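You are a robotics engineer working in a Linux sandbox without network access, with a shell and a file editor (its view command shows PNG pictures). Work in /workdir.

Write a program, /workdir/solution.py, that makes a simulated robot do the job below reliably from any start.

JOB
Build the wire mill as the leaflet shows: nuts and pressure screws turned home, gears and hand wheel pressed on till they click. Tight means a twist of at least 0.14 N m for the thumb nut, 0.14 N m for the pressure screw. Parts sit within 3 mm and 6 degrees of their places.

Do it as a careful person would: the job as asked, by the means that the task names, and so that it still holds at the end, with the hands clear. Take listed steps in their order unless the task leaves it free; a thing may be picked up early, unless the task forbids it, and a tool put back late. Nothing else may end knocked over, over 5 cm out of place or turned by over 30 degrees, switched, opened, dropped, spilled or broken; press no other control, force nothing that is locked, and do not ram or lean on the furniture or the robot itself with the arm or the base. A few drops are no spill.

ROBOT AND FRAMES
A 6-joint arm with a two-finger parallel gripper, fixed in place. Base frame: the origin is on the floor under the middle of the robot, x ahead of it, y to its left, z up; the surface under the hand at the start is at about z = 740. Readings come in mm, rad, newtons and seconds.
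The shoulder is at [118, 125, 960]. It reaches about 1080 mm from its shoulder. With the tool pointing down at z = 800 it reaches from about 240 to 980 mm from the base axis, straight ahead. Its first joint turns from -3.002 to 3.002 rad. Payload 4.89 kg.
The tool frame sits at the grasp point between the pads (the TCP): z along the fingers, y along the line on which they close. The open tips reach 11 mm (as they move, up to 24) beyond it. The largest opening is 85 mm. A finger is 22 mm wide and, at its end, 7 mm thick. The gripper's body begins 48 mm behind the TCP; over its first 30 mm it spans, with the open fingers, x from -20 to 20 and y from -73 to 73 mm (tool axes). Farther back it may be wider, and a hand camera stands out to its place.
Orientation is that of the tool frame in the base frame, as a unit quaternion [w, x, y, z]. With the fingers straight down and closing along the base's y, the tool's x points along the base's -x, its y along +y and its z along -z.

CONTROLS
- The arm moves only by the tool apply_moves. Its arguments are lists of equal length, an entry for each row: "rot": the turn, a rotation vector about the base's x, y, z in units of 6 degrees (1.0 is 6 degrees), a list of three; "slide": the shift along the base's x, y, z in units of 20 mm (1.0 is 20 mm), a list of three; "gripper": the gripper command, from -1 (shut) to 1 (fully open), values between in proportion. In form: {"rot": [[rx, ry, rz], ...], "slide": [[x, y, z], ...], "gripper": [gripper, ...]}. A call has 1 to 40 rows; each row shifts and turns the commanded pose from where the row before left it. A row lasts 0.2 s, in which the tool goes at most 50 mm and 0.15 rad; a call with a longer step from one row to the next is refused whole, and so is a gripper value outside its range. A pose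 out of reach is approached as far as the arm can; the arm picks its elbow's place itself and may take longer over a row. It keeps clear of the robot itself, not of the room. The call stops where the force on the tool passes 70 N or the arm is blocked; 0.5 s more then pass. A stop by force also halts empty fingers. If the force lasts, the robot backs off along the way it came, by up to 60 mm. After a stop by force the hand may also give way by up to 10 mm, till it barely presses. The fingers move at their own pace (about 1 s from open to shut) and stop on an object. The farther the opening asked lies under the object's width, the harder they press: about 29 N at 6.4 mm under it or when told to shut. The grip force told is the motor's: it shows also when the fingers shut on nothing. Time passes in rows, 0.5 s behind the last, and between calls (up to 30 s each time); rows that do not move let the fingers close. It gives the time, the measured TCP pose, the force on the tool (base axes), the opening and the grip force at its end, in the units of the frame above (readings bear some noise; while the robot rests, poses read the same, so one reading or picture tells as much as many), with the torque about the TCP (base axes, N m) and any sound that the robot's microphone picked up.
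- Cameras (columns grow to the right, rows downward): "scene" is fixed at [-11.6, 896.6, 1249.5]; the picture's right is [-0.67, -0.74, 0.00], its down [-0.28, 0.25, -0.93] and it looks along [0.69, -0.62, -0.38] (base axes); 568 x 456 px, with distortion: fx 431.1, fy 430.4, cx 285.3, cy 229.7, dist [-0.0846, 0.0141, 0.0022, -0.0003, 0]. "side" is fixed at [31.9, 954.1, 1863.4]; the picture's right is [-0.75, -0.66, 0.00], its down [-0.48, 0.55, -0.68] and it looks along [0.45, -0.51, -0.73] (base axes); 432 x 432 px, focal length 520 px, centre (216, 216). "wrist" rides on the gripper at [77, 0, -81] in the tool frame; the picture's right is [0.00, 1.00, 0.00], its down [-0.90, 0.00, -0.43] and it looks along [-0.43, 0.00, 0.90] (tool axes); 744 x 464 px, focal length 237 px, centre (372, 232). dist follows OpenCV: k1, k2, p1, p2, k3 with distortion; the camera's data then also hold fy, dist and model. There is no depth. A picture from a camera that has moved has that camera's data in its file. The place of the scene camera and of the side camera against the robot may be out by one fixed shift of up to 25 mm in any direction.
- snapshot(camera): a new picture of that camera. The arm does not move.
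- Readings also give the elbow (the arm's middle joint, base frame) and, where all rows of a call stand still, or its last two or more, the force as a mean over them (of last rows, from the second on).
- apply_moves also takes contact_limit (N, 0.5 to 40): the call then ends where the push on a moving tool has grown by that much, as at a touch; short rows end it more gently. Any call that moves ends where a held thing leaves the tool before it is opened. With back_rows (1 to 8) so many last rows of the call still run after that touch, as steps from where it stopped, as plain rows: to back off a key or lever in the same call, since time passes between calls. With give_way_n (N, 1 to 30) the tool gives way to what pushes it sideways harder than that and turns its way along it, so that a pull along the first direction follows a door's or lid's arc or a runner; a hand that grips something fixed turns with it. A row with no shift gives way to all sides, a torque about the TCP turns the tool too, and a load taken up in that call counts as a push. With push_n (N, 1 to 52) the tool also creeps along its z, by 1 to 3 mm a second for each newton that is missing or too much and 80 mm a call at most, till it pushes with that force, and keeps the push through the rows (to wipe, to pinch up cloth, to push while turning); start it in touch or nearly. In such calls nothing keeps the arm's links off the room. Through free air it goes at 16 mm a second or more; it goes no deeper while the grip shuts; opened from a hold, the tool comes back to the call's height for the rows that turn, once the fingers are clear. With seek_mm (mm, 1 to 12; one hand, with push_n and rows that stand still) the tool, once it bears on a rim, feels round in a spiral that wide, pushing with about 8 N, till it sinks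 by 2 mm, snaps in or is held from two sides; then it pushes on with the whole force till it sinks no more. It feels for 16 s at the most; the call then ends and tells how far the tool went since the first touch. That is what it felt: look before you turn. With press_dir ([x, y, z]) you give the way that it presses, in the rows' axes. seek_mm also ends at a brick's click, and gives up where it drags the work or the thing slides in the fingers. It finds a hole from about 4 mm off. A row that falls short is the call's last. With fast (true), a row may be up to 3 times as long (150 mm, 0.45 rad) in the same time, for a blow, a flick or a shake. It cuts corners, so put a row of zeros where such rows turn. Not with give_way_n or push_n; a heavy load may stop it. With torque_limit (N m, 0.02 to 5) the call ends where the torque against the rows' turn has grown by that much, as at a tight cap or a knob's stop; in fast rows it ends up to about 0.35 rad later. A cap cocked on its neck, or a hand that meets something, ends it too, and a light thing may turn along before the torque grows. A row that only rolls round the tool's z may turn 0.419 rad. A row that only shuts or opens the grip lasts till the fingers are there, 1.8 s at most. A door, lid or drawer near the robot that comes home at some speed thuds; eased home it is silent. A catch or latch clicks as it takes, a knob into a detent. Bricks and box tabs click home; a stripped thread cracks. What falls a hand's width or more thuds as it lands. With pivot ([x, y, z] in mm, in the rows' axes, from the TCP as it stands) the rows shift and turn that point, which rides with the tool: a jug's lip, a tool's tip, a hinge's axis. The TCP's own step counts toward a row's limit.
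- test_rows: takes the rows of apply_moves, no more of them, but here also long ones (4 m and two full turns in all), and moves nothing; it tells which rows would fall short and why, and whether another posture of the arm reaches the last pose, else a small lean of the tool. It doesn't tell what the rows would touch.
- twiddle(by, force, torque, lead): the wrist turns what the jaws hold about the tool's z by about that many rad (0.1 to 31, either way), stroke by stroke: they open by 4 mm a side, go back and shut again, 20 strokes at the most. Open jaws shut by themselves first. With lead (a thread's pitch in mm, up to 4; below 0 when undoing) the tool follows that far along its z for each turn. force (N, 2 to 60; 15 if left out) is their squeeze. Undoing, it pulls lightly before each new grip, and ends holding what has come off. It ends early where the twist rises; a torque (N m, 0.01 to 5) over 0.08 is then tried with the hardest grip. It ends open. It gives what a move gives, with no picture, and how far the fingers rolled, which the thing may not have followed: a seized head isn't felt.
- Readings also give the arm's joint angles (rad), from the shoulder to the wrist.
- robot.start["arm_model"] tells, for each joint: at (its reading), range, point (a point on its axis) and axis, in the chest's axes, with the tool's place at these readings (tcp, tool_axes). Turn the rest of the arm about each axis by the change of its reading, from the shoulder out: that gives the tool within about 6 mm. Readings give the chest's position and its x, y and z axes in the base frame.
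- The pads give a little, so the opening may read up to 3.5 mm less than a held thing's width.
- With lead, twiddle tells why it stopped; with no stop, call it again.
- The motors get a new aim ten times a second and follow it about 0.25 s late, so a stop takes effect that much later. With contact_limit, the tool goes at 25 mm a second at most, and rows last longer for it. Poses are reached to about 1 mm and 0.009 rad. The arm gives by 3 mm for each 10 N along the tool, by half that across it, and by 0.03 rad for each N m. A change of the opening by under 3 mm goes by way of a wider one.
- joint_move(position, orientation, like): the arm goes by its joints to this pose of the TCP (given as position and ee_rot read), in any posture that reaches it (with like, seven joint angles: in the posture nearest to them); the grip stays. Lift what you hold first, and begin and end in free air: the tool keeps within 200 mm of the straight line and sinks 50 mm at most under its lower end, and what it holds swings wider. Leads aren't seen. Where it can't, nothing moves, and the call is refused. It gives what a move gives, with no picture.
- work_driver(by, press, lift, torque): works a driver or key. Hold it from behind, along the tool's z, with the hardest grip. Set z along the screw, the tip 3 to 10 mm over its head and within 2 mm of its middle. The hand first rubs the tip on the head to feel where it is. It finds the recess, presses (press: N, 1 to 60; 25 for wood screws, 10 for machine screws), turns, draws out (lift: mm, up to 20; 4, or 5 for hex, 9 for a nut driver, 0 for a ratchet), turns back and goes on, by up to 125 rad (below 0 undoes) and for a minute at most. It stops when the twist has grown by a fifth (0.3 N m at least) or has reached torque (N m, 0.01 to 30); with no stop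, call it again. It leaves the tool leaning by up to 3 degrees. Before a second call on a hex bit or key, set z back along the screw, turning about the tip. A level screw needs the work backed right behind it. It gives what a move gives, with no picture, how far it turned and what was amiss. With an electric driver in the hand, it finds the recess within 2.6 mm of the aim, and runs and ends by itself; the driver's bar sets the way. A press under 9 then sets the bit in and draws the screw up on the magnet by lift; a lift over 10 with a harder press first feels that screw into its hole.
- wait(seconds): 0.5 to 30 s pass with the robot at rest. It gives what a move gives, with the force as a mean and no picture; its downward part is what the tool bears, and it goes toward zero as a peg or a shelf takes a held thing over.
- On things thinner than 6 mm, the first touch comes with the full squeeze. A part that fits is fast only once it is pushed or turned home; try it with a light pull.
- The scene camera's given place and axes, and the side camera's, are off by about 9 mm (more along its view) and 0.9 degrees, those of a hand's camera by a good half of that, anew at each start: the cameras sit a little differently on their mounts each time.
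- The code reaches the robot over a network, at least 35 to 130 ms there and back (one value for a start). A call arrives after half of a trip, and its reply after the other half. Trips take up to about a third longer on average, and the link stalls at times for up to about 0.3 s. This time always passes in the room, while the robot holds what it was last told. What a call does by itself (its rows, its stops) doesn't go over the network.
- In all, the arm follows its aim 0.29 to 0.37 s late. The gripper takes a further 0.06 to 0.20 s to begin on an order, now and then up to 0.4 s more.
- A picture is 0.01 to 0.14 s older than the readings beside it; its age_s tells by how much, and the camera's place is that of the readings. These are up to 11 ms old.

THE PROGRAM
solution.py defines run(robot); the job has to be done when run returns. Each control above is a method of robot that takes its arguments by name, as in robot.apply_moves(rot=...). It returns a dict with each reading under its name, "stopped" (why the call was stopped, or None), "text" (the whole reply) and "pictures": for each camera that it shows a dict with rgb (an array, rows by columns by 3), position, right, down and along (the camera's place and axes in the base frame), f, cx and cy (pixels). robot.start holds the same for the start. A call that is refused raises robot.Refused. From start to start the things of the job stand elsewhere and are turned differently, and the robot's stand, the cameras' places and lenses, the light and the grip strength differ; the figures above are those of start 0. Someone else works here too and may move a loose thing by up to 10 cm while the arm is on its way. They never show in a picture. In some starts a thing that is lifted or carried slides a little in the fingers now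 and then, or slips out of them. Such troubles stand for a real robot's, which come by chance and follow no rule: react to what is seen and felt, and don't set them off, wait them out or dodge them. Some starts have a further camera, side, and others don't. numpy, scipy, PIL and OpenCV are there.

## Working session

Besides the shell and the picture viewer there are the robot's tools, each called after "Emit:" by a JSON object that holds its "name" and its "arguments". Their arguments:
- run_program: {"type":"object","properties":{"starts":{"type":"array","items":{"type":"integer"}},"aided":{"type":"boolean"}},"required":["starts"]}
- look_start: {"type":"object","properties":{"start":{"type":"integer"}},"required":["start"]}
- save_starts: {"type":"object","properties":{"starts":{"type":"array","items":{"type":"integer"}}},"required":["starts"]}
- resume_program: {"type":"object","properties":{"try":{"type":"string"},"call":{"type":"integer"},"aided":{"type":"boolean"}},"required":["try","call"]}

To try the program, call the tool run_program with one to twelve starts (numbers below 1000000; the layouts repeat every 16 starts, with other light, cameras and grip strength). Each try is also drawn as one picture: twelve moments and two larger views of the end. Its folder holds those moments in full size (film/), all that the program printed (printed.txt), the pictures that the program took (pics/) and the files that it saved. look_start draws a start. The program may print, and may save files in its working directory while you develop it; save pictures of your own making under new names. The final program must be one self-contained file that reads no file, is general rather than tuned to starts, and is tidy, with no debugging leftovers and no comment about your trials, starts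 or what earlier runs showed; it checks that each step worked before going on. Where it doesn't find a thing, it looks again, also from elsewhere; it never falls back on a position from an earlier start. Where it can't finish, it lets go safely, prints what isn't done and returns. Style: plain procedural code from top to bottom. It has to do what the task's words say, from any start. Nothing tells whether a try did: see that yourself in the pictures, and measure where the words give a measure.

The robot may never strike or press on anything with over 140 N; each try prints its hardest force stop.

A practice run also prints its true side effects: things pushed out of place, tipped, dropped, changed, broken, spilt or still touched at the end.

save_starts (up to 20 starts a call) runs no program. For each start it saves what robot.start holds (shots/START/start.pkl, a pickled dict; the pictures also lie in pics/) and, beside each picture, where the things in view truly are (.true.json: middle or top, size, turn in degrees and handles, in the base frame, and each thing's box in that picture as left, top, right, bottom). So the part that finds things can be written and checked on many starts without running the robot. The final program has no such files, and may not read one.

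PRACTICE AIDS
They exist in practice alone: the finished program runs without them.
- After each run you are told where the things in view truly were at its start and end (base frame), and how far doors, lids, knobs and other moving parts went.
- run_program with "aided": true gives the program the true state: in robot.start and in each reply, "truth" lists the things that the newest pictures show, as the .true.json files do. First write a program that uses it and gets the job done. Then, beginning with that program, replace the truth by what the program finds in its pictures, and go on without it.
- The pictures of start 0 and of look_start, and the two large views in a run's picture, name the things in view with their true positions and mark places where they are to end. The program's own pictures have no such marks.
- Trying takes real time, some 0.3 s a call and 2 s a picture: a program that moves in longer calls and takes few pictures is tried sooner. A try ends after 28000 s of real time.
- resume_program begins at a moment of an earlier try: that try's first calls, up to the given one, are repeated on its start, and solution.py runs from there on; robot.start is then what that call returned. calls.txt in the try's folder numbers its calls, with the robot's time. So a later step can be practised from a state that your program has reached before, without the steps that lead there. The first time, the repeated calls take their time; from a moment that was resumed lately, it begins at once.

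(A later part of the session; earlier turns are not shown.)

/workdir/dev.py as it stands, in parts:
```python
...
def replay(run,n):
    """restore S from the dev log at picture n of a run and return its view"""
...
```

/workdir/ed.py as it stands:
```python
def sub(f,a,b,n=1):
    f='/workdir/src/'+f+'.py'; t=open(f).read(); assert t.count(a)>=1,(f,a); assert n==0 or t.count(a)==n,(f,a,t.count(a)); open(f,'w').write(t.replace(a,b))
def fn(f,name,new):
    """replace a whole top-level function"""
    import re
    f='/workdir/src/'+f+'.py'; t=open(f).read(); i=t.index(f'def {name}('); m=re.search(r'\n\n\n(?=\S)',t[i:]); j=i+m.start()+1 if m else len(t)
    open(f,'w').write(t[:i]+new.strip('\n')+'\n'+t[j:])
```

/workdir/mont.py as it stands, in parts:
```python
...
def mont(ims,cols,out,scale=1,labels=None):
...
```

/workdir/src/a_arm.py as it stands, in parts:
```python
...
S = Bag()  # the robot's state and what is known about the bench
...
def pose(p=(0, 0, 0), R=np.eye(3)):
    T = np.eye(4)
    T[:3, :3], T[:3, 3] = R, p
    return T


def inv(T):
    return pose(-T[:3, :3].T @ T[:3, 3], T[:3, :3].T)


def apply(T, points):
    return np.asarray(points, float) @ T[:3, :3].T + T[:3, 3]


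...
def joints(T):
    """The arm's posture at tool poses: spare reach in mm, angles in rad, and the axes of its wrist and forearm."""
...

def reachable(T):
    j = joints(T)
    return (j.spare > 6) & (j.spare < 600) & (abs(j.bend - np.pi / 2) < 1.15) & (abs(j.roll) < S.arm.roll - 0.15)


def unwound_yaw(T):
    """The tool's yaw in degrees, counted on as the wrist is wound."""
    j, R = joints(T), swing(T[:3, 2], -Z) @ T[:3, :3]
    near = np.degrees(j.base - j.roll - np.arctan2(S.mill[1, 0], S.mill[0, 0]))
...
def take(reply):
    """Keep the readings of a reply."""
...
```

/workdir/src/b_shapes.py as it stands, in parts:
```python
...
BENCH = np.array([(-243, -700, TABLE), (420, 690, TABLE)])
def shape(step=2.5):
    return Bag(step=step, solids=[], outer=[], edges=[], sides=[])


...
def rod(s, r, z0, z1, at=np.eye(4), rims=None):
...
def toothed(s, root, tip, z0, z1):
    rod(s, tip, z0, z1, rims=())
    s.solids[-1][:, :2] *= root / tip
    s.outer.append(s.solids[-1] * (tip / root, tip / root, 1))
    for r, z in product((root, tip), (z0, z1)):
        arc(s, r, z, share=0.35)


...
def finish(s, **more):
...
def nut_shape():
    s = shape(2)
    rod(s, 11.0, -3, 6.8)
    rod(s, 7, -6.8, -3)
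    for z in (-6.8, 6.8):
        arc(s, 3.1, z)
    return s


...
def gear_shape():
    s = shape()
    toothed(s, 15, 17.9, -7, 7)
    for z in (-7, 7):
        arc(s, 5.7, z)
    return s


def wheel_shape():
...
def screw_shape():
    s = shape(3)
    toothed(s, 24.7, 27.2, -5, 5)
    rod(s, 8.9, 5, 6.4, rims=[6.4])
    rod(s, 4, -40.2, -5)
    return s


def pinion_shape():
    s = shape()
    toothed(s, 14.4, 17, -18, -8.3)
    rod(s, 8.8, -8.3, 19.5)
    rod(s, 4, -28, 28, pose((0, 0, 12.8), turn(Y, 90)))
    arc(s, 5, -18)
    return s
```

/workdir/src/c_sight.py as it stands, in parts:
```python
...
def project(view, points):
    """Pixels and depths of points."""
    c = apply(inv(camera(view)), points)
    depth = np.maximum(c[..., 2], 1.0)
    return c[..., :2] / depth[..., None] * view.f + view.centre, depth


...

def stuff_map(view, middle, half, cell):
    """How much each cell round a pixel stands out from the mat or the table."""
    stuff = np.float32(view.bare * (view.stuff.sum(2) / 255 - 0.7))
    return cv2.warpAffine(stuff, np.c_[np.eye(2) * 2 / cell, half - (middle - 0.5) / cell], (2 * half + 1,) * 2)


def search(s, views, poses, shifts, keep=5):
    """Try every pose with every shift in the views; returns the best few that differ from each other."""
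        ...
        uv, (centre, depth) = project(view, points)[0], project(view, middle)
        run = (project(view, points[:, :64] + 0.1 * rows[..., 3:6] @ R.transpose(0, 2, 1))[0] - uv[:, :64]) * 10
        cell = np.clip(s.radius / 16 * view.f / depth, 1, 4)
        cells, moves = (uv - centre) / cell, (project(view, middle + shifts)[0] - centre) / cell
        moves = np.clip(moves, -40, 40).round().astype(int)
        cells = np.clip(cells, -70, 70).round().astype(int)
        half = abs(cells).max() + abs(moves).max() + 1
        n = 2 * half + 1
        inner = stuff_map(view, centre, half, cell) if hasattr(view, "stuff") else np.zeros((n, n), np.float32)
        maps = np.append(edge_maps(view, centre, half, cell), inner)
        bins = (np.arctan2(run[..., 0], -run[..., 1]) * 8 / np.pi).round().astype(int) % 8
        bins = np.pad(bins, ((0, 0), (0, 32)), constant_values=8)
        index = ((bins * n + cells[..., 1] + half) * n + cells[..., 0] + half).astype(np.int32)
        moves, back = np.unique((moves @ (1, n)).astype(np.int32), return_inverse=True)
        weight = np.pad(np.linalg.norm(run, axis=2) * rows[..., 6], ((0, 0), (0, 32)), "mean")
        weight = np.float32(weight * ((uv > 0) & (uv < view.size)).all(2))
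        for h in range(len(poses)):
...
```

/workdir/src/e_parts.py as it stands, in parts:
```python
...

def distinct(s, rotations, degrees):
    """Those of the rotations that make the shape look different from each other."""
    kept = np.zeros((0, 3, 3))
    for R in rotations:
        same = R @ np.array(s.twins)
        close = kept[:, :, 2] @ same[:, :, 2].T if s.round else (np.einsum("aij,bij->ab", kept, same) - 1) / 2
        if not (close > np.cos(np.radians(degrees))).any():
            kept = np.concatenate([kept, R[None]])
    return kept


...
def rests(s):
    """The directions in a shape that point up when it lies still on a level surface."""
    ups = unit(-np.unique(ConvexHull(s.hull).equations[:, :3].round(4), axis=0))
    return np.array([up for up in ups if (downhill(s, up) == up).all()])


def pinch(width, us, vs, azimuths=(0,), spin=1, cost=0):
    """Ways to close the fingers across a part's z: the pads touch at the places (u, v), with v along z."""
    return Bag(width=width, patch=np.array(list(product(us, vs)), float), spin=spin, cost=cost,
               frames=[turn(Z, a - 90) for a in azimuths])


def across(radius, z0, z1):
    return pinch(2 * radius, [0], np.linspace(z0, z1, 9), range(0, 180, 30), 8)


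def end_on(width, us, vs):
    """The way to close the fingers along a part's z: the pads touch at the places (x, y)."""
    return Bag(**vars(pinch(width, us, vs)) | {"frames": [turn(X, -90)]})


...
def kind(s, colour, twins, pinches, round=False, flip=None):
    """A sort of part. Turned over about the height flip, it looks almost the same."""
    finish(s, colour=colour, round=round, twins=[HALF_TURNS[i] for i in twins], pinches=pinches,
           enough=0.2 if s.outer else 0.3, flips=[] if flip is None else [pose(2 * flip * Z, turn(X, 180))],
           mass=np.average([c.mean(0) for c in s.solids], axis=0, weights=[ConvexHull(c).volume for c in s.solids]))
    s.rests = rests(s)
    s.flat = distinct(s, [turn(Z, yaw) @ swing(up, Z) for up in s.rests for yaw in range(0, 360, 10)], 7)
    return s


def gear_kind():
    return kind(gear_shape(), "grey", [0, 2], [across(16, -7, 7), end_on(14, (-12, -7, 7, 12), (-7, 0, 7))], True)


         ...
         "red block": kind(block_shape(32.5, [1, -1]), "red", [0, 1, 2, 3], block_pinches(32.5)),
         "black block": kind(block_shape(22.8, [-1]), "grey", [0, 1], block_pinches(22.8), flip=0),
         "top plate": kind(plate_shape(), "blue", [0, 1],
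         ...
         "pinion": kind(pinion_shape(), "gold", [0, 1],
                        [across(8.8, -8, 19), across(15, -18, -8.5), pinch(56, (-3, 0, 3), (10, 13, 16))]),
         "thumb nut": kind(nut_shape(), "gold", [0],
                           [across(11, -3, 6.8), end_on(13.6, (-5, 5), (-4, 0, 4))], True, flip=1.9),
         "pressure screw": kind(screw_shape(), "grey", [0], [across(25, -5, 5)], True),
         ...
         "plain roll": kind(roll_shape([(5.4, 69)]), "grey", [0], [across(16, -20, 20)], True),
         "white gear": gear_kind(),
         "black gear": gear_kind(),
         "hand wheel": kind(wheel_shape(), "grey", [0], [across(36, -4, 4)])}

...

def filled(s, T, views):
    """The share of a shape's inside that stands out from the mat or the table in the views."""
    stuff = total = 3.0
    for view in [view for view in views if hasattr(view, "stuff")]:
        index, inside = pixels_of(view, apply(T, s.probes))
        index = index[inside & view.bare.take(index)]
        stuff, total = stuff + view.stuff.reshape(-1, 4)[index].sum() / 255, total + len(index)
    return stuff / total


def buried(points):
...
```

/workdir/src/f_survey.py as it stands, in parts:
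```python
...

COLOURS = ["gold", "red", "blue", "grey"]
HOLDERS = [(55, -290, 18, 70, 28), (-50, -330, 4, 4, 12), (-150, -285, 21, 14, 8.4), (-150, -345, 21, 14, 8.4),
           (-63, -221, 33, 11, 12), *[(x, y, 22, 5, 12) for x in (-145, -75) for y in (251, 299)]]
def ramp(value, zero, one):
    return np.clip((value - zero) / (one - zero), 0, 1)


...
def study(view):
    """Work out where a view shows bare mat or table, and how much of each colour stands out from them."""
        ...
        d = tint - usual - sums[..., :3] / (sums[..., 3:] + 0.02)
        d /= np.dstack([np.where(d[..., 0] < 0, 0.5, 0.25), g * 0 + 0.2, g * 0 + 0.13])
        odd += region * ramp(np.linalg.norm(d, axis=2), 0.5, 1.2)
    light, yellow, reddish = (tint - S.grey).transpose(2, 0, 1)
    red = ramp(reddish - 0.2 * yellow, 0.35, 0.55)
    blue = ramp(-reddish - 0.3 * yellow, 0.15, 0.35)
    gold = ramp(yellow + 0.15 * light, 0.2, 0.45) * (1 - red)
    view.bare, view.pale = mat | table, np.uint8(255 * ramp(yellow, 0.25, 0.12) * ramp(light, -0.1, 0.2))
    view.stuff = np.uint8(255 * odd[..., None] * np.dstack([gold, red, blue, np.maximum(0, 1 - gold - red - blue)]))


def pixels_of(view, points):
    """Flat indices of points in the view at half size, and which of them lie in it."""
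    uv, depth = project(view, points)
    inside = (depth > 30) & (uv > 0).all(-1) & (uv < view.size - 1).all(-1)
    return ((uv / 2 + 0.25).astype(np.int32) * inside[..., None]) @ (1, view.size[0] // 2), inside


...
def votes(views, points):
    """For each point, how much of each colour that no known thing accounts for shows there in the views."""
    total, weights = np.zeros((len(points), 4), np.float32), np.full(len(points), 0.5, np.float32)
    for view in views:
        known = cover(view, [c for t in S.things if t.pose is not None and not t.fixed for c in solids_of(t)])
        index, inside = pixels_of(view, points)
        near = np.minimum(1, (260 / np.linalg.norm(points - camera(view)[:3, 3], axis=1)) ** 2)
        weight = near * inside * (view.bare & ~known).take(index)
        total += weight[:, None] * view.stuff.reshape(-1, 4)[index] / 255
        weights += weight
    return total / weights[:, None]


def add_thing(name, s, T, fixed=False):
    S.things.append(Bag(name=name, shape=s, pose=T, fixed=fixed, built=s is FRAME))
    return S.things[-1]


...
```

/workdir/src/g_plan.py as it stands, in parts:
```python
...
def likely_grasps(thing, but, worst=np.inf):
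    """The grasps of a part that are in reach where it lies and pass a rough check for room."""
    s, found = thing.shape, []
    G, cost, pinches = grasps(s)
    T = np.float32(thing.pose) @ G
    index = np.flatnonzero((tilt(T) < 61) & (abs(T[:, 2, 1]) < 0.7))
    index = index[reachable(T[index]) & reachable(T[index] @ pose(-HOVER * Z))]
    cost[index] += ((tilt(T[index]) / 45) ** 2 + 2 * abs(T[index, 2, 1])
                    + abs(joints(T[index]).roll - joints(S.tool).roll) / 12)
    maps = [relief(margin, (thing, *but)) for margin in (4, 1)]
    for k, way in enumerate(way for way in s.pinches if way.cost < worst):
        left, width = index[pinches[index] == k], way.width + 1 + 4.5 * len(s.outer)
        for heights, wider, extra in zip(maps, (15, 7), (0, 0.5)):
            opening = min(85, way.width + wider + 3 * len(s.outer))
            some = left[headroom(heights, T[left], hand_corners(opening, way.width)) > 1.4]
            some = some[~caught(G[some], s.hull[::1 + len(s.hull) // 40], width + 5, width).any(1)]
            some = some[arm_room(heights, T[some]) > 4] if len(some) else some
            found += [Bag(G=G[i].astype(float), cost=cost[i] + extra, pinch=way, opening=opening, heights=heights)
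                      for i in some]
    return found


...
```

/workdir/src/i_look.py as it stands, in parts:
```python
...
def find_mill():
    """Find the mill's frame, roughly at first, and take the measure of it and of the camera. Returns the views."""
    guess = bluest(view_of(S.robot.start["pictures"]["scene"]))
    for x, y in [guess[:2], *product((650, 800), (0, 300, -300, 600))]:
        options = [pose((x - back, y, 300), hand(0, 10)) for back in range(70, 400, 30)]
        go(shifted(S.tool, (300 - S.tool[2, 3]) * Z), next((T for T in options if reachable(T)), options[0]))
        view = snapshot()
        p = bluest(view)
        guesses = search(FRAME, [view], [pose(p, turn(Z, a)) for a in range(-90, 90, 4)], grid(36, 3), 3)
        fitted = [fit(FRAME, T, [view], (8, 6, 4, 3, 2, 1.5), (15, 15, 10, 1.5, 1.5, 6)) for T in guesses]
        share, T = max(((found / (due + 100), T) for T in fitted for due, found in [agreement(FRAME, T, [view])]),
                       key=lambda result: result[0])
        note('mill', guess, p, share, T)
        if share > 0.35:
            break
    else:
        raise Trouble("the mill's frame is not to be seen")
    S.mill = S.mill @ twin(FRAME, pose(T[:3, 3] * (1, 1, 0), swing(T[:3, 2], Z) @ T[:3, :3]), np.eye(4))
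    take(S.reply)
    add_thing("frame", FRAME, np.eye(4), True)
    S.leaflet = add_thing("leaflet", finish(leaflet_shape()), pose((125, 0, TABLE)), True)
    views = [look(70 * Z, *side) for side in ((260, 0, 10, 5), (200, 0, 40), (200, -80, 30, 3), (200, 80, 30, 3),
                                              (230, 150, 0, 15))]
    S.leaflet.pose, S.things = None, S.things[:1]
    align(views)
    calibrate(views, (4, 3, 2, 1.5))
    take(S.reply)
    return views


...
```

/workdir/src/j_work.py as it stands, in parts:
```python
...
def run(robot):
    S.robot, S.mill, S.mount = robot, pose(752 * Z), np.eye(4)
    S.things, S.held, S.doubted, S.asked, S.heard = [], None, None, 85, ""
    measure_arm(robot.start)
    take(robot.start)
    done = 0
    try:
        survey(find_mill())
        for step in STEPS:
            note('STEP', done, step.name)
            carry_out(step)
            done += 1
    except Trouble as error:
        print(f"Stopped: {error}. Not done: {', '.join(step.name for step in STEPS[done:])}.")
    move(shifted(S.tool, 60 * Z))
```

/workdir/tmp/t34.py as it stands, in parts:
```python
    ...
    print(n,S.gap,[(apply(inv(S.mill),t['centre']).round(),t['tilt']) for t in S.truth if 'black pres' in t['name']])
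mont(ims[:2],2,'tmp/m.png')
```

```bash
cd /workdir && python - <<'EOF'
import glob,re
# confirm outcomes that led to look-arounds
for d in sorted(glob.glob('/workdir/runs/01[45]_start*')):
    L=open(d+'/log.txt').read().split('\n')
    for i,l in enumerate(L):
        if ' confirm ' in l:
            nxt=[x for x in L[i+1:i+14] if re.search(' (gripped|plan|TROUBLE) ',x)]
            if nxt and ' gripped ' not in nxt[0]: print(d[14:],l[:95].strip(),'|',L[i+1].strip()[:40])
EOF
```

```text
014_start0 833.9 #470 p63 confirm pressure screw 0.28 0.97 3.76 <[-151.7,-202.3,40.2] z[-0.0,0.0,1.0] x[1 | err [-235.0,-10.1,0.4] tilt 0
014_start0 847.6 #478 p67 confirm pressure screw 0.15 0.23 0.54 <[-151.6,-202.0,40.2] z[-0.0,0.0,1.0] x[1 | err [-234.8,-9.9,0.4] tilt 0
014_start0 938.2 #523 p76 confirm pressure screw 0.10 0.50 0.73 <[-151.0,-201.3,40.2] z[-0.0,-0.0,1.0] x[ | err [-234.3,-9.2,0.4] tilt 0
014_start0 950.8 #531 p80 confirm pressure screw 0.06 0.19 1.42 <[83.0,-195.6,40.2] z[-0.0,0.0,1.0] x[1.0 | err [-0.3,-3.5,0.4] tilt 0
014_start0 1135.1 #614 p94 confirm pressure screw 0.09 0.49 0.36 <[83.2,-195.4,40.2] z[-0.0,0.0,1.0] x[0.9 | err [-4.1,-11.2,8.4] tilt 58
014_start0 1150.7 #622 p98 confirm pressure screw 0.13 1.00 2.82 <[202.7,-104.9,18.4] z[-0.94,-0.33,-0.1] | err [131.3,84.7,5.2] tilt 58
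014_start0 1163.8 #630 p102 confirm pressure screw 0.12 1.00 4.33 <[202.5,-121.0,20.6] z[-0.98,-0.18,-0.13 | err [131.7,66.1,7.9] tilt 58
014_start0 1176.6 #638 p106 confirm pressure screw 0.10 1.00 0.78 <[206.9,-109.1,12.7] z[-0.99,-0.13,-0.11 | err [136.3,77.3,-0.4] tilt 58
014_start0 1191.8 #646 p110 confirm pressure screw 0.16 1.00 0.04 <[209.5,-100.0,14.8] z[-0.92,-0.38,0.0] | err [137.9,90.5,-0.1] tilt 58
014_start0 1204.6 #654 p114 confirm pressure screw 0.13 1.00 2.34 <[198.5,-61.8,15.9] z[-0.98,-0.12,-0.16] | err [127.8,124.4,3.7] tilt 58
014_start0 1218.3 #662 p118 confirm pressure screw 0.13 1.00 2.35 <[211.1,-126.1,14.3] z[-0.98,-0.14,-0.12 | err [140.4,60.4,1.4] tilt 58
014_start0 1231.5 #670 p122 confirm pressure screw 0.13 1.00 3.39 <[204.5,-101.0,13.5] z[-0.98,-0.2,-0.09] | err [133.7,86.5,0.2] tilt 58
014_start0 1244.7 #678 p126 confirm pressure screw 0.15 1.00 1.62 <[195.2,-40.6,13.4] z[-0.97,-0.24,-0.1] | err [124.3,147.6,0.2] tilt 58
014_start0 1257.3 #686 p130 confirm pressure screw 0.16 1.00 2.55 <[206.3,-98.2,18.6] z[-1.0,0.03,-0.03] x | err [135.9,85.4,4.3] tilt 58
014_start0 1269.4 #694 p134 confirm pressure screw 0.07 1.00 0.63 <[199.0,-68.6,16.0] z[-0.97,-0.19,-0.13] | err [128.2,118.8,3.3] tilt 58
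014_start0 1281.3 #702 p138 confirm pressure screw 0.19 1.00 2.63 <[194.2,-36.8,14.8] z[-0.98,-0.15,-0.14] | err [123.5,149.9,2.2] tilt 58
014_start0 1293.8 #710 p142 confirm pressure screw 0.13 1.00 3.15 <[204.8,-100.6,13.2] z[-0.98,-0.18,-0.12 | err [134.1,86.6,0.3] tilt 58
014_start0 1311.5 #718 p146 confirm pressure screw 0.17 1.00 2.87 <[198.9,-42.4,14.8] z[-0.99,-0.11,0.0] x | err [128.5,143.6,-0.1] tilt 58
014_start0 1327.6 #726 p150 confirm pressure screw 0.07 1.00 0.56 <[207.8,-113.9,13.2] z[-0.98,-0.15,-0.1] | err [137.1,72.7,0.0] tilt 58
014_start0 1340.4 #734 p154 confirm pressure screw 0.12 1.00 1.95 <[206.6,-105.2,17.2] z[-0.98,-0.14,-0.11 | err [136.0,81.4,4.1] tilt 58
014_start0 1353.4 #742 p158 confirm pressure screw 0.07 1.00 1.18 <[198.1,-70.4,19.2] z[-0.98,-0.19,-0.11] | err [127.3,116.9,6.1] tilt 58
014_start0 1367.8 #750 p162 confirm pressure screw 0.13 1.00 0.90 <[193.8,-13.2,14.8] z[-0.98,-0.2,-0.0] x | err [123.1,174.3,-0.1] tilt 58
014_start0 1381.2 #758 p166 confirm pressure screw 0.16 1.00 2.31 <[203.2,-92.1,13.9] z[-0.97,-0.2,-0.11] | err [132.4,95.3,0.9] tilt 58
014_start0 1398.7 #766 p170 confirm pressure screw 0.15 1.00 2.03 <[192.2,-31.8,18.9] z[-0.99,-0.07,-0.08] | err [121.8,153.6,5.4] tilt 58
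014_start0 1414.3 #774 p174 confirm pressure screw 0.17 1.00 3.84 <[199.2,-97.1,21.5] z[-0.97,-0.22,-0.12] | err [128.3,90.8,8.7] tilt 58
014_start0 1427.7 #782 p178 confirm pressure screw 0.10 1.00 2.95 <[196.3,-79.1,22.6] z[-0.98,-0.15,-0.11] | err [125.6,107.7,9.6] tilt 58
014_start10 498.3 #268 p49 confirm thumb nut 0.23 0.96 1.87 <[-206.1,303.7,-1.1] z[-0.1,-1.0,0.0] x[1.0,-0 | err [3.4,-3.3,-0.3] tilt 90
014_start10 547.2 #292 p56 confirm thumb nut 0.11 0.42 1.25 <[-213.5,306.7,-1.0] z[1.0,0.06,-0.0] x[-0.06, | err [-10.0,7.7,-0.3] tilt 90
014_start10 564.4 #300 p60 confirm thumb nut 0.29 1.00 1.45 <[-206.8,299.2,-1.0] z[0.99,0.11,-0.0] x[-0.11 | err [-3.3,0.2,-0.2] tilt 90
014_start10 600.4 #321 p66 confirm thumb nut 0.27 0.94 1.29 <[-89.2,130.1,10.8] z[1.0,0.04,-0.0] x[-0.04,1 | err [-0.64,-0.87,-0.39] tilt 90
014_start10 910.1 #492 p79 confirm hand wheel 0.70 0.96 3.35 <[-63.4,-217.7,36.0] z[-0.0,-1.0,0.0] x[1.0,- | err [-0.8,1.2,-0.2] tilt 90
014_start10 927.4 #500 p83 confirm hand wheel 0.23 1.00 2.78 <[-53.7,-219.3,40.2] z[0.02,-1.0,-0.01] x[0.8 | err [9.2,-0.4,3.9] tilt 90
014_start10 943.1 #508 p87 confirm hand wheel 0.18 0.90 1.95 <[-53.0,-218.8,39.7] z[-0.01,-1.0,0.01] x[0.8 | err [9.5,0.1,3.6] tilt 90
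014_start10 956.5 #516 p91 confirm hand wheel 0.28 0.91 1.39 <[-54.7,-218.4,35.0] z[-0.11,-0.99,0.01] x[0. | err [6.3,0.6,-1.1] tilt 90
014_start10 967.8 #524 p95 confirm hand wheel 0.19 0.85 0.64 <[-55.3,-218.3,34.9] z[-0.09,-1.0,0.01] x[0.6 | err [5.9,0.8,-1.2] tilt 90
014_start10 979.1 #532 p99 confirm hand wheel 0.26 0.62 2.26 <[-56.7,-217.4,37.9] z[0.03,-1.0,0.0] x[0.99, | err [6.4,1.5,1.7] tilt 90
014_start10 991.2 #540 p103 confirm hand wheel 0.19 0.88 1.13 <[-53.5,-216.8,40.1] z[-0.02,-1.0,0.0] x[0.8 | err [8.9,2.1,4.0] tilt 90
014_start4 827.5 #448 p60 confirm pressure screw 0.28 0.93 3.66 <[-11.5,-156.7,40.2] z[-0.0,0.0,1.0] x[1. | err [-91.6,100.7,0.1] tilt 0
014_start4 840.0 #456 p64 confirm pressure screw 0.06 0.21 1.82 <[80.4,-260.4,40.2] z[-0.0,-0.0,1.0] x[1. | err [0.3,-3.1,0.1] tilt 0
014_start4 1068.2 #564 p88 confirm pinion 0.30 0.88 0.81 <[-99.7,-130.0,13.8] z[0.49,-0.82,-0.28] x[-0.86, | err [1.5,-3.4,0.4] tilt 102
014_start4 1130.1 #603 p96 confirm pinion 0.46 0.89 3.77 <[-122.3,-110.8,13.8] z[0.53,-0.8,-0.28] x[-0.84, | err [-0.15,-0.27,0.39] tilt 102
014_start4 1142.6 #611 p100 confirm pinion 0.34 0.92 0.56 <[-122.0,-110.9,12.0] z[0.52,-0.83,-0.2] x[0.85, | err [0.2,-0.4,-1.3] tilt 102
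014_start4 1194.5 #646 p108 confirm pinion 0.43 0.94 3.41 <[-122.1,-110.7,13.8] z[0.52,-0.81,-0.28] x[0.84 | err [0.08,-0.11,0.39] tilt 102
014_start4 1263.0 #691 p118 confirm pinion 0.22 0.83 4.74 <[-118.7,-110.3,13.8] z[0.57,-0.78,-0.28] x[0.81 | err [0.5,-4.7,0.4] tilt 102
014_start5 1045.9 #474 p58 confirm hand wheel 0.72 0.97 3.52 <[-63.3,-217.7,36.0] z[-0.0,-1.0,0.0] x[1.0,- | err [-0.5,1.2,0.3] tilt 90
014_start5 1137.5 #536 p65 confirm pressure screw 0.29 0.97 3.18 <[88.3,-141.1,40.2] z[-0.0,0.0,1.0] x[1.0 | err [118.2,209.8,0.6] tilt 0
014_start5 1151.6 #544 p69 confirm pressure screw 0.24 0.56 3.21 <[-29.7,-351.2,40.2] z[-0.0,0.0,1.0] x[1. | err [0.21,-0.28,0.57] tilt 0
014_start9 795.9 #415 p66 confirm thumb nut 0.53 1.00 3.03 <[50.1,157.1,10.8] z[0.87,0.49,0.0] x[-0.49,0. | err [-0.1,0.73,-0.03] tilt 90
014_start9 900.1 #493 p80 confirm thumb nut 0.52 1.00 3.30 <[37.5,132.2,10.8] z[0.87,0.5,-0.0] x[-0.5,0.8 | err [0.07,-0.13,-0.03] tilt 90
015_start1 78.5 #34 p17 confirm bearing 0.72 [0.72,0.61] 1.00 0.20 False <[-93.1,-45.0,8.4] z[-0.0,0.0,1 | err [-0.42,0.21,0.46] tilt 0
015_start11 815.5 #427 p66 confirm pressure screw 0.21 [0.21] 1.00 0.66 False <[-216.0,-397.7,28.2] z[-0.0 | err [-216.1,-439.6,-119.1] tilt 0
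015_start11 829.9 #435 p70 confirm pressure screw 0.25 [0.24] 1.00 0.35 False <[-215.7,-397.4,29.7] z[-0.0 | err [-214.7,-439.0,-117.6] tilt 0
015_start12 962.9 #493 p70 confirm pinion 0.00 [0.1] 0.11 2.30 False <[-68.5,-413.1,6.0] z[0.0,-0.0,1.0] x | err [69.6,55.0,-0.1] tilt 0
015_start13 716.8 #382 p68 confirm pressure screw 0.23 [0.25] 1.00 0.32 False <[146.1,-371.4,28.2] z[-0.0, | err [0.25,-0.39,-0.38] tilt 0
015_start13 737.1 #390 p72 confirm pressure screw 0.24 [0.24] 1.00 0.38 False <[-23.7,-391.4,28.2] z[-0.0, | err [-169.6,-20.4,-0.4] tilt 0
015_start13 754.9 #398 p76 confirm pressure screw 0.25 [0.26] 1.00 0.65 False <[145.7,-370.6,28.2] z[-0.0, | err [-0.15,0.38,-0.38] tilt 0
015_start13 773.7 #406 p80 confirm pressure screw 0.24 [0.24] 1.00 0.85 False <[-24.0,-391.6,28.2] z[-0.0, | err [-169.9,-20.6,-0.4] tilt 0
015_start13 794.2 #414 p84 confirm pressure screw 0.23 [0.24] 1.00 0.86 False <[145.7,-370.4,28.2] z[0.0,- | err [-0.22,0.52,-0.38] tilt 0
015_start15 664.0 #360 p68 confirm thumb nut 0.57 [0.57,0.47] 1.00 0.65 False <[-37.5,-80.8,6.8] z[-0.0,0. | err [0.13,0.45,-0.22] tilt 0
015_start7 540.6 #277 p52 confirm thumb nut 0.32 [0.57,0.33] 0.98 1.23 False <[-128.8,57.2,6.8] z[-0.0,0. | err [0.3,-4.0,0.0] tilt 0
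015_start8 628.1 #322 p59 confirm black gear 0.09 [0.17] 0.20 2.14 False <[-149.2,-294.8,17.8] z[0.97,-0. | err [-0.2,-10.7,1.2] tilt 90
015_start8 647.3 #330 p63 confirm hand wheel 0.47 [0.27] 0.78 2.54 False <[-64.1,-219.2,36.0] z[0.02,-1.0 | err [-0.8,1.8,-0.6] tilt 90
015_start8 699.3 #351 p69 confirm pressure screw 0.24 [0.25] 0.23 0.38 False <[11.9,-152.4,40.2] z[-0.0,0 | err [-86.9,213.9,-0.3] tilt 0
015_start8 742.2 #371 p75 confirm black gear 0.00 [0.19] 0.55 0.47 False <[-108.6,-126.9,8.1] z[0.04,-0.1 | err [40.5,157.2,-8.5] tilt 90
015_start8 755.9 #379 p79 confirm black gear 0.00 [0.17] 0.28 0.89 False <[-141.1,-292.4,22.2] z[0.99,-0. | err [7.9,-8.4,5.6] tilt 90
015_start8 773.5 #387 p83 confirm hand wheel 0.27 [0.56] 0.96 2.88 False <[-109.9,-129.3,35.2] z[0.28,-0. | err [-3.7,-0.7,-0.4] tilt 90
015_start8 810.4 #407 p89 confirm black gear 0.00 [0.0] 0.09 0.33 False <[-84.2,-143.0,17.0] z[-0.74,-0.6 | err [64.9,141.1,0.4] tilt 90
015_start8 850.6 #428 p95 confirm black gear 0.00 [0.0] 0.13 2.07 False <[-86.0,-78.3,18.3] z[-0.88,-0.44 | err [63.1,205.8,1.7] tilt 90
015_start8 889.1 #450 p101 confirm black gear 0.10 [0.12] 0.25 1.17 False <[-85.0,-9.6,18.8] z[-0.84,-0.4 | err [64.0,274.5,2.3] tilt 90
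015_start9 1154.7 #577 p77 confirm pinion 0.39 [0.59] 0.96 4.76 False <[-96.1,-128.8,18.0] z[-0.0,-0.0,1.0 | err [0.09,-0.09,-0.14] tilt 0
```

```bash
cd /workdir && grep -v '^ *cpu' runs/015_start15/log.txt | sed -n '/STEP 4/,/STEP 5/p' | cut -c1-190 | head -40; grep -v '^ *cpu' runs/015_start15/log.txt | grep -A8 'thumb nut slipped' | cut -c1-190; grep -h -A1 ' seated ' runs/015_start9/log.txt | grep -v '^--' | cut -c1-170 | paste - - | cut -c1-220
```

```text
 270.6 #155 p37 STEP 4 red block
 270.6 #155 p37 plan red block False 32.50 39.50 2.39 0.00 30.00 30.00 <[-82.5,394.7,-0.7] z[0.51,-0.86,-0.0] x[0.0,-0.0,1.0]>
 275.7 #157 p38 confirm red block 0.68 [0.68] 1.00 0.35 False <[-82.2,394.7,-0.7] z[0.51,-0.86,-0.0] x[0.0,-0.0,1.0]>
      err [0.45,0.03,0.28] tilt 90
 275.7 #157 p38 there plain roll 1 0.76 0.80 2.45 674.21
 275.7 #157 p38 there top plate 1 0.80 0.92 0.66 715.56
 283.2 #163 p38 gripped red block 32.50 32.90 [-0.62,-0.72,0.18]
 288.2 #166 p39 inhand red block [0.72,0.47,0.53,0.58] [[-0.07,-0.01,0.81,-0.13,-0.2,0.11] [-8.7,0.0,9.6,0.1,-2.0,-0.0] [-2.7,0.1,6.6,-0.0,5.1,0.2] [-1.1,0.0,14.7,0.0,27.6,0.1]] <[-36.8,149.
      err [-0.19,-0.47,0.33] tilt 91
 295.0 #170 p39 plan red block False 33.60 48.60 1.88 0.00 22.50 45.50 <[-40.0,150.0,11.3] z[-0.5,-0.87,0.0] x[0.0,0.0,1.0]>
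 303.5 #172 p40 confirm red block 0.56 [0.56] 1.00 1.18 False <[-41.0,149.9,11.3] z[-0.51,-0.86,0.0] x[0.0,0.0,1.0]>
      err [-0.37,0.24,0.28] tilt 90
 303.5 #172 p40 there plain roll 1 0.59 0.65 0.27 665.86
 303.5 #172 p40 there top plate 1 0.95 1.00 0.98 841.44
 308.6 #175 p40 gripped red block 33.60 33.60 [-0.44,0.19,-0.23]
 314.5 #178 p41 inhand red block [0.47,0.38,0.37,0.27] [[0.32,0.05,0.2,0.02,-0.06,0.09] [-4.7,-0.0,3.3,-0.1,-11.6,-0.1] [-6.7,0.0,1.9,-0.1,-26.6,0.0] [-3.9,0.1,3.5,0.2,20.7,0.2]] <[-41.5,153
      err [0.09,-0.69,0.17] tilt 158
 321.2 #182 p41 plan red block True 22.60 37.60 1.56 2.50 0.00 0.00 <[-46.0,153.5,16.3] z[-0.0,0.0,1.0] x[-0.87,0.5,-0.0]>
 326.2 #184 p42 confirm red block 0.68 [0.69] 1.00 2.97 False <[-44.8,151.0,16.2] z[0.0,0.0,1.0] x[-0.87,0.49,-0.0]>
      err [-0.22,0.26,0.23] tilt 180
 326.2 #184 p42 there plain roll 1 0.62 0.86 1.01 748.68
 330.9 #187 p42 gripped red block 22.60 22.80 [-0.28,-0.21,0.01]
 342.7 #190 p42 TROUBLE the red block slipped out of the fingers
 354.9 #198 p45 there thumb nut 1 0.78 1.00 0.33 165.59
 354.9 #198 p45 find red block 0.72 0.79 <[-110.6,-62.4,16.2] z[0.0,0.0,1.0] x[1.0,-0.07,-0.0]>
 354.9 #198 p45 plan red block True 22.60 37.60 1.74 0.00 7.50 7.50 <[-110.6,-62.4,16.2] z[0.0,0.0,1.0] x[1.0,-0.07,-0.0]>
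 359.6 #200 p46 confirm red block 0.69 [0.69] 1.00 0.31 False <[-110.4,-62.3,16.3] z[-0.0,0.0,1.0] x[1.0,-0.06,0.0]>
      err [-0.76,-0.01,0.23] tilt 180
 359.6 #200 p46 there black block 1 0.70 1.00 0.91 310.24
 359.6 #200 p46 there thumb nut 1 0.70 1.00 0.47 168.30
 367.4 #206 p46 gripped red block 22.60 22.70 [0.69,0.61,-0.27]
 378.9 #210 p47 inhand red block [0.45,0.71,0.43,0.71] [[0.4,0.0,0.9,-0.1,3.6,0.1] [-0.5,-0.0,4.3,0.0,-1.4,0.1] [0.2,-0.1,4.5,-0.0,15.9,-0.0] [-0.5,-0.0,4.3,0.0,-1.4,0.1]] <[-0.1,-40.1,151.7
      err [-0.44,0.18,-0.27] tilt 179
 385.9 #215 p47 entered False 53.15 [1.1,-1.1,0.4]
 388.9 #216 p47 deep False 0.04 0.00 [2.5,-1.2,2.4]
 392.2 #219 p48 seated red block [[0.62 256.86 [-0.7,0.27,-0.18]] [0.43 341.76 [1.1,0.6,14.9]]]
      true [0.4,-42.3,67.0] tilt 180 [0.4,41.7,67.0] tilt 0
 392.2 #219 p48 STEP 5 plain roll
 530.3 #305 p61 TROUBLE the thumb nut slipped out of the fingers
 541.0 #313 p64 there thumb nut 1 0.74 1.00 0.36 163.95
 541.0 #313 p64 find thumb nut 0.64 0.62 <[-38.0,-81.3,6.8] z[-0.0,0.0,1.0] x[1.0,0.06,0.0]>
 541.0 #313 p64 plan thumb nut True 22 37 1.86 0.00 0.00 0.00 <[-86.2,5.0,6.8] z[0.0,0.0,1.0] x[1.0,0.0,-0.0]>
 546.3 #315 p65 confirm thumb nut 0.57 [0.57,0.45] 1.00 0.56 False <[-85.7,4.9,6.8] z[0.0,0.0,1.0] x[1.0,0.0,-0.0]>
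      err [-0.04,0.18,-0.22] tilt 0
 546.3 #315 p65 there thumb nut 1 0.76 1.00 0.35 158.48
 554.2 #321 p65 gripped thumb nut 22 21.60 [-1.5,0.4,0.4]
 558.4 #324 p66 inhand thumb nut [0.62,0.6,0.62,0.6] [[-0.3,-0.1,-0.1,-0.0,-1.6,-0.2] [-1.6,-0.1,1.1,-0.1,-2.8,-1.8] [-1.8,-0.1,1.3,-0.5,-3.5,-2.8] [-2.0,-0.1,1.4,-1.1,-3.9,-2.2]] <[20.2,42.
 105.3 #51 p19 seated bearing [[0.49 98.63 [-0.67,-0.58,-0.16]] [0.14 629.31 [-0.5,-0.4,73.2]]]	      true [0.0,42.4,41.9] tilt 0
 134.3 #70 p22 seated bearing [[0.54 107.11 [0.34,0.48,0.0]] [0.28 544.56 [0.1,-0.6,66.4]]]	      true [0.0,42.4,41.9] tilt 0 [0.7,-41.7,41.9] tilt 0
 166.2 #91 p25 seated grooved roll [[0.64 781.43 [-0.84,0.59,-0.72]] [0.64 782.31 [-0.84,0.57,-0.51]]]	      true [-0.7,-17.7,50.9] tilt 90
 195.4 #110 p28 seated red block [[0.68 271.08 [-0.08,0.33,0.36]] [0.69 277.87 [-0.6,0.3,1.2]]]	      true [0.0,42.4,66.9] tilt 0
 252.9 #143 p33 seated red block [[0.66 260.83 [0.31,0.04,-0.22]] [0.66 262.54 [-0.15,0.04,0.61]]]	      true [0.0,42.4,66.9] tilt 0 [0.0,-42.4,66.9] tilt 180
 278.8 #160 p36 seated plain roll [[0.64 633.02 [-0.74,0.17,-0.48]] [0.64 634.49 [-0.73,0.05,-0.22]]]	      true [-0.7,-7.8,83.9] tilt 90
 312.8 #180 p39 seated black block [[0.60 253.93 [-0.22,-0.06,0.72]] [0.61 256.19 [-0.1,-0.1,1.0]]]	      true [0.0,42.4,94.9] tilt 0
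 341.6 #197 p42 seated black block [[0.60 233.97 [0.2,0.11,0.03]] [0.52 248.65 [-0.9,0.7,11.0]]]	      true [0.0,42.4,94.9] tilt 0 [0.0,-42.4,94.9] tilt 0
 371.6 #216 p45 seated top plate [[0.73 953.73 [0.11,0.72,0.3]] [0.72 956.02 [0.01,0.71,0.63]]]	      true [0.7,0.7,135.9] tilt 0
 497.1 #262 p48 seated thumb nut [[0.68 192.34 [0.3,-0.4,-4.8]] [0.68 192.34 [0.3,-0.4,-4.8]]]	      true [21.2,42.4,127.9] tilt 0
 662.5 #330 p55 seated thumb nut [[0.66 190.56 [0.3,-0.2,-4.8]] [0.67 192.02 [0.5,-0.7,-3.7]]]	      true [-20.5,-41.7,127.9] tilt 0 [21.2,42.4,127.9] tilt 0
 700.0 #357 p58 seated white gear [[0.37 111.39 [-0.14,-0.34,-0.22]] [0.37 111.12 [-0.2,-1.4,0.9]]]	      true [0.0,-60.8,82.9] tilt 90
 739.7 #385 p61 seated black gear [[0.28 68.60 [-0.53,0.13,0.11]] [0.31 74.90 [-0.5,-2.8,-0.4]]]	      true [-0.7,-61.5,50.9] tilt 90
 796.5 #420 p66 seated hand wheel [[0.65 770.79 [0.21,-0.23,0.33]] [0.65 770.96 [0.21,-0.26,0.36]]]	      true [0.0,-94.7,50.9] tilt 90
 953.1 #486 p69 seated pressure screw [[0.34 354.37 [0.2,0.2,-4.5]] [0.34 356.78 [-0.1,0.6,-3.5]]]	      true 
1096.3 #548 p72 seated pressure screw [[0.34 355.17 [0.2,0.1,-4.3]] [0.35 357.50 [-0.1,0.5,-3.3]]]	      true [0.7,-41.7,129.9] tilt 0
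1190.0 #600 p83 seated pinion [[0.41 417.13 [0.8,0.23,-0.39]] [0.40 415.60 [0.36,0.25,0.52]]]	      true [0.7,0.7,161.9] tilt 0
```

```bash
cd /workdir && cp -r src tmp/src_v015 && cat > tmp/e1.py <<'EOF'
from ed import *
fn('a_arm','reachable','''
def reachable(T):
    """Whether the arm gets to tool poses and keeps off the walls there."""
    j = joints(T)
    ends = apply(inv(S.mill), np.array(j.links) + S.arm.base)
    return (((ends[..., 0] < S.back_wall - 45) & (ends[..., 1] > S.side_wall + 35)).all((0, 1)) & (j.spare > 6)
            & (j.spare < 600) & (abs(j.bend - np.pi / 2) < 1.15) & (abs(j.roll) < S.arm.roll - 0.15))
''')
sub('i_look','''    take(S.reply)
    add_thing("frame"''','''    S.back_wall, S.side_wall = BENCH[1, 0], BENCH[0, 1]
    take(S.reply)
    add_thing("frame"''')
sub('j_work','''pose(752 * Z), np.eye(4)
''','''pose(752 * Z), np.eye(4)
    S.back_wall, S.side_wall = np.inf, -np.inf
''')
sub('b_shapes','''    rod(s, 11.0, -3, 6.8)
    rod(s, 7, -6.8, -3)
    for z in (-6.8, 6.8):''','''    rod(s, 11, -2.6, 6.9)
    rod(s, 7.3, -6.9, -2.6)
    for z in (-6.9, 6.9):''')
sub('b_shapes','toothed(s, 24.7, 27.2, -5, 5)\n    rod(s, 8.9, 5, 6.4','toothed(s, 25, 27.4, -5, 4.8)\n    rod(s, 8.9, 4.8, 6.4')
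sub('b_shapes','toothed(s, 14.4, 17, -18, -8.3)\n    rod(s, 8.8, -8.3, 19.5)','toothed(s, 14.4, 16.8, -18, -9)\n    rod(s, 8.5, -9, 19.5)')
sub('e_parts','''[across(8.8, -8, 19), across(15, -18, -8.5), pinch(56, (-3, 0, 3), (10, 13, 16))]),''','''[pinch(17, [0], np.linspace(-8, 19, 9), [90], 8), across(15, -18, -9),
                         pinch(56, (-3, 0, 3), (10, 13, 16))]),''')
sub('e_parts','[across(11, -3, 6.8), end_on(13.6, (-5, 5), (-4, 0, 4))], True, flip=1.9)','[across(11, -2.6, 6.8), end_on(13.6, (-5, 5), (-4, 0, 4))], True, flip=2.1)')
# colours
sub('f_survey','COLOURS = ["gold", "red", "blue", "grey"]\n','')
sub('e_parts','''def distinct(s, rotations''','''COLOURS = ["gold", "red", "blue", "dark", "pale"]


def distinct(s, rotations''')
sub('e_parts','''finish(s, colour=colour, round''','''finish(s, colour=COLOURS.index(colour), round''')
sub('e_parts','''    s.rests = rests(s)
''','''    s.rests, s.likeness = rests(s), np.where(np.arange(5) == s.colour, 1, 0.4) / 255
''')
fn('e_parts','gear_kind','''
def gear_kind(colour):
    return kind(gear_shape(), colour, [0, 2], [across(16, -7, 7), end_on(14, (-12, -7, 7, 12), (-7, 0, 7))], True)
''')
sub('e_parts','"white gear": gear_kind()','"white gear": gear_kind("pale")')
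sub('e_parts','"black gear": gear_kind()','"black gear": gear_kind("dark")')
sub('e_parts','[-1]), "grey"','[-1]), "dark"')
sub('e_parts','wheel_shape(), "grey"','wheel_shape(), "dark"')
sub('e_parts','"grey"','"pale"',0)
fn('e_parts','filled','''
def filled(s, T, views):
    """The share of a shape's inside that stands out from the mat or the table in its own colour."""
    stuff = total = 3.0
    for view in views:
        index, inside = pixels_of(view, apply(T, s.probes))
        index = index[inside & view.bare.take(index)]
        stuff, total = stuff + view.stuff.reshape(-1, 5)[index].sum(0) @ s.likeness, total + len(index)
    return stuff / total
''')
fn('c_sight','stuff_map','''
def stuff_map(s, view, middle, half, cell):
    """How much each cell round a pixel stands out from the mat or the table in the colour of a shape."""
    stuff = np.float32(view.bare * (view.stuff @ s.likeness - 0.65))
    return cv2.warpAffine(stuff, np.c_[np.eye(2) * 2 / cell, half - (middle - 0.5) / cell], (2 * half + 1,) * 2)
''')
sub('c_sight','stuff_map(view, centre','stuff_map(s, view, centre')
sub('f_survey','''    view.stuff = np.uint8(255 * odd[..., None] * np.dstack([gold, red, blue, np.maximum(0, 1 - gold - red - blue)]))
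''','''    grey, dark = np.maximum(0, 1 - gold - red - blue), ramp(light, -0.06, -0.37)
    view.colours = np.uint8(255 * np.dstack([gold, red, blue, grey * dark, grey * (1 - dark)]))
    view.stuff = np.uint8(odd[..., None] * view.colours)
''')
sub('f_survey','(len(points), 4)','(len(points), 5)')
sub('f_survey','view.stuff.reshape(-1, 4)','view.stuff.reshape(-1, 5)')
EOF
PYTHONPATH=. python tmp/e1.py; cat tmp/t12.py; cat tmp/t37.py
```

```text
exec(open('/workdir/dev.py').read())
O=[];L=[]; OLD=pickle.load(open('tmp/poses.pkl','rb')); OUT={}
for k in map(int,sys.argv[2:]):
    S.mill,S.mount=CAL[k]; V=load_views(k,range(15)); fixtures(); t=time.time()
    for v in V[5:]: study(v)
    S.leaflet=Bag(name='leaflet',shape=LF,pose=find_leaflet(V[5:]),fixed=True,built=False); S.things.append(S.leaflet)
    for s in STEPS: add_thing(s.name, KINDS[s.name], pose(CRADLED[s.name], LEVEL) if s.name in CRADLED else None)
    msg=''
    def note(*a):
        global msg
        if a[0]=='there': msg+=f'{a[3]:.2f} '
    update(V); tr=[(t['name'],apply(inv(S.mill),t['centre']),t['tilt']) for t in truth_of(k)]; bad=''
    for th in loose():
        c=apply(th.pose,(th.shape.hull.min(0)+th.shape.hull.max(0))/2); n,p,tl=min([x for x in tr if x[0].split()[-1]==th.name.split()[-1]],key=lambda x:np.linalg.norm(x[1]-c)); e=np.linalg.norm(p-c)
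        if e>2 and not(th.name=='pressure screw' and e>30): bad+=f' [{th.name} {e:.1f} tilt {tl} {desc(th.pose)}]'
    print(k,f'{time.time()-t:.0f}s',msg,'missing',[t.name for t in missing()],bad,flush=True)
    OUT[k]=[(th.name,th.pose) for th in S.things if not th.fixed or th.name=='leaflet']
pickle.dump(OUT,open(f'tmp/found_{sys.argv[1]}.pkl','wb'))
exec(open('/workdir/dev.py').read())
R={}
for k in range(16):
    world(k); V=load_views(k,range(5,15))
    for v in V:
        study(v); small=cv2.resize(v.rgb,None,fx=.5,fy=.5,interpolation=cv2.INTER_AREA); v.light=np.log(small[...,1].astype(np.float32)+6)-S.grey[0]
    for t in loose():
        if t.shape.colour!='grey': continue
        L=[];F=[]
        for v in best_views(V,t.pose[:3,3],4,t):
            i,ins=pixels_of(v,apply(t.pose,t.shape.probes)); i=i[ins&v.bare.take(i)]; L+=list(v.light.take(i))
        L=np.array(L); R.setdefault(t.name,[]).append((np.mean(L<-.45),np.median(L),np.mean(L>.15)))
for n,r in R.items():
    r=np.array(r); print(f'{n:15s} dark share',np.percentile(r[:,0],[0,10,50,90,100]),'median',np.percentile(r[:,1],[0,50,100]),'bright',np.percentile(r[:,2],[0,50,100]))
```

```bash
cd /workdir && cat > tmp/t40.py <<'EOF'
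exec(open('/workdir/dev.py').read())
PAL=np.array([(0,200,255),(0,0,255),(255,80,0),(0,0,0),(255,255,255)])/255
ims=[]
for run,n in [('015_start15',44),('015_start15',62),('015_start7',54),('015_start9',79),('015_start13',45),('015_start8',60)]:
    v=replay(run,n); study(v)
    c=np.uint8(v.colours@PAL); c=cv2.resize(c,None,fx=2,fy=2,interpolation=cv2.INTER_NEAREST)
    u,w=project(v,np.array([0,0,50.]))[0].astype(int); u=np.clip(u,130,744-130); w=np.clip(w,130,464-130)
    ims+=[cv2.resize(x[w-130:w+130,u-130:u+130][::-1,::-1],None,fx=1.3,fy=1.3) for x in (v.rgb[...,::-1],c)]
mont(ims,4,'tmp/m.png')
EOF
python tmp/t40.py
```

```text
(no output)
```

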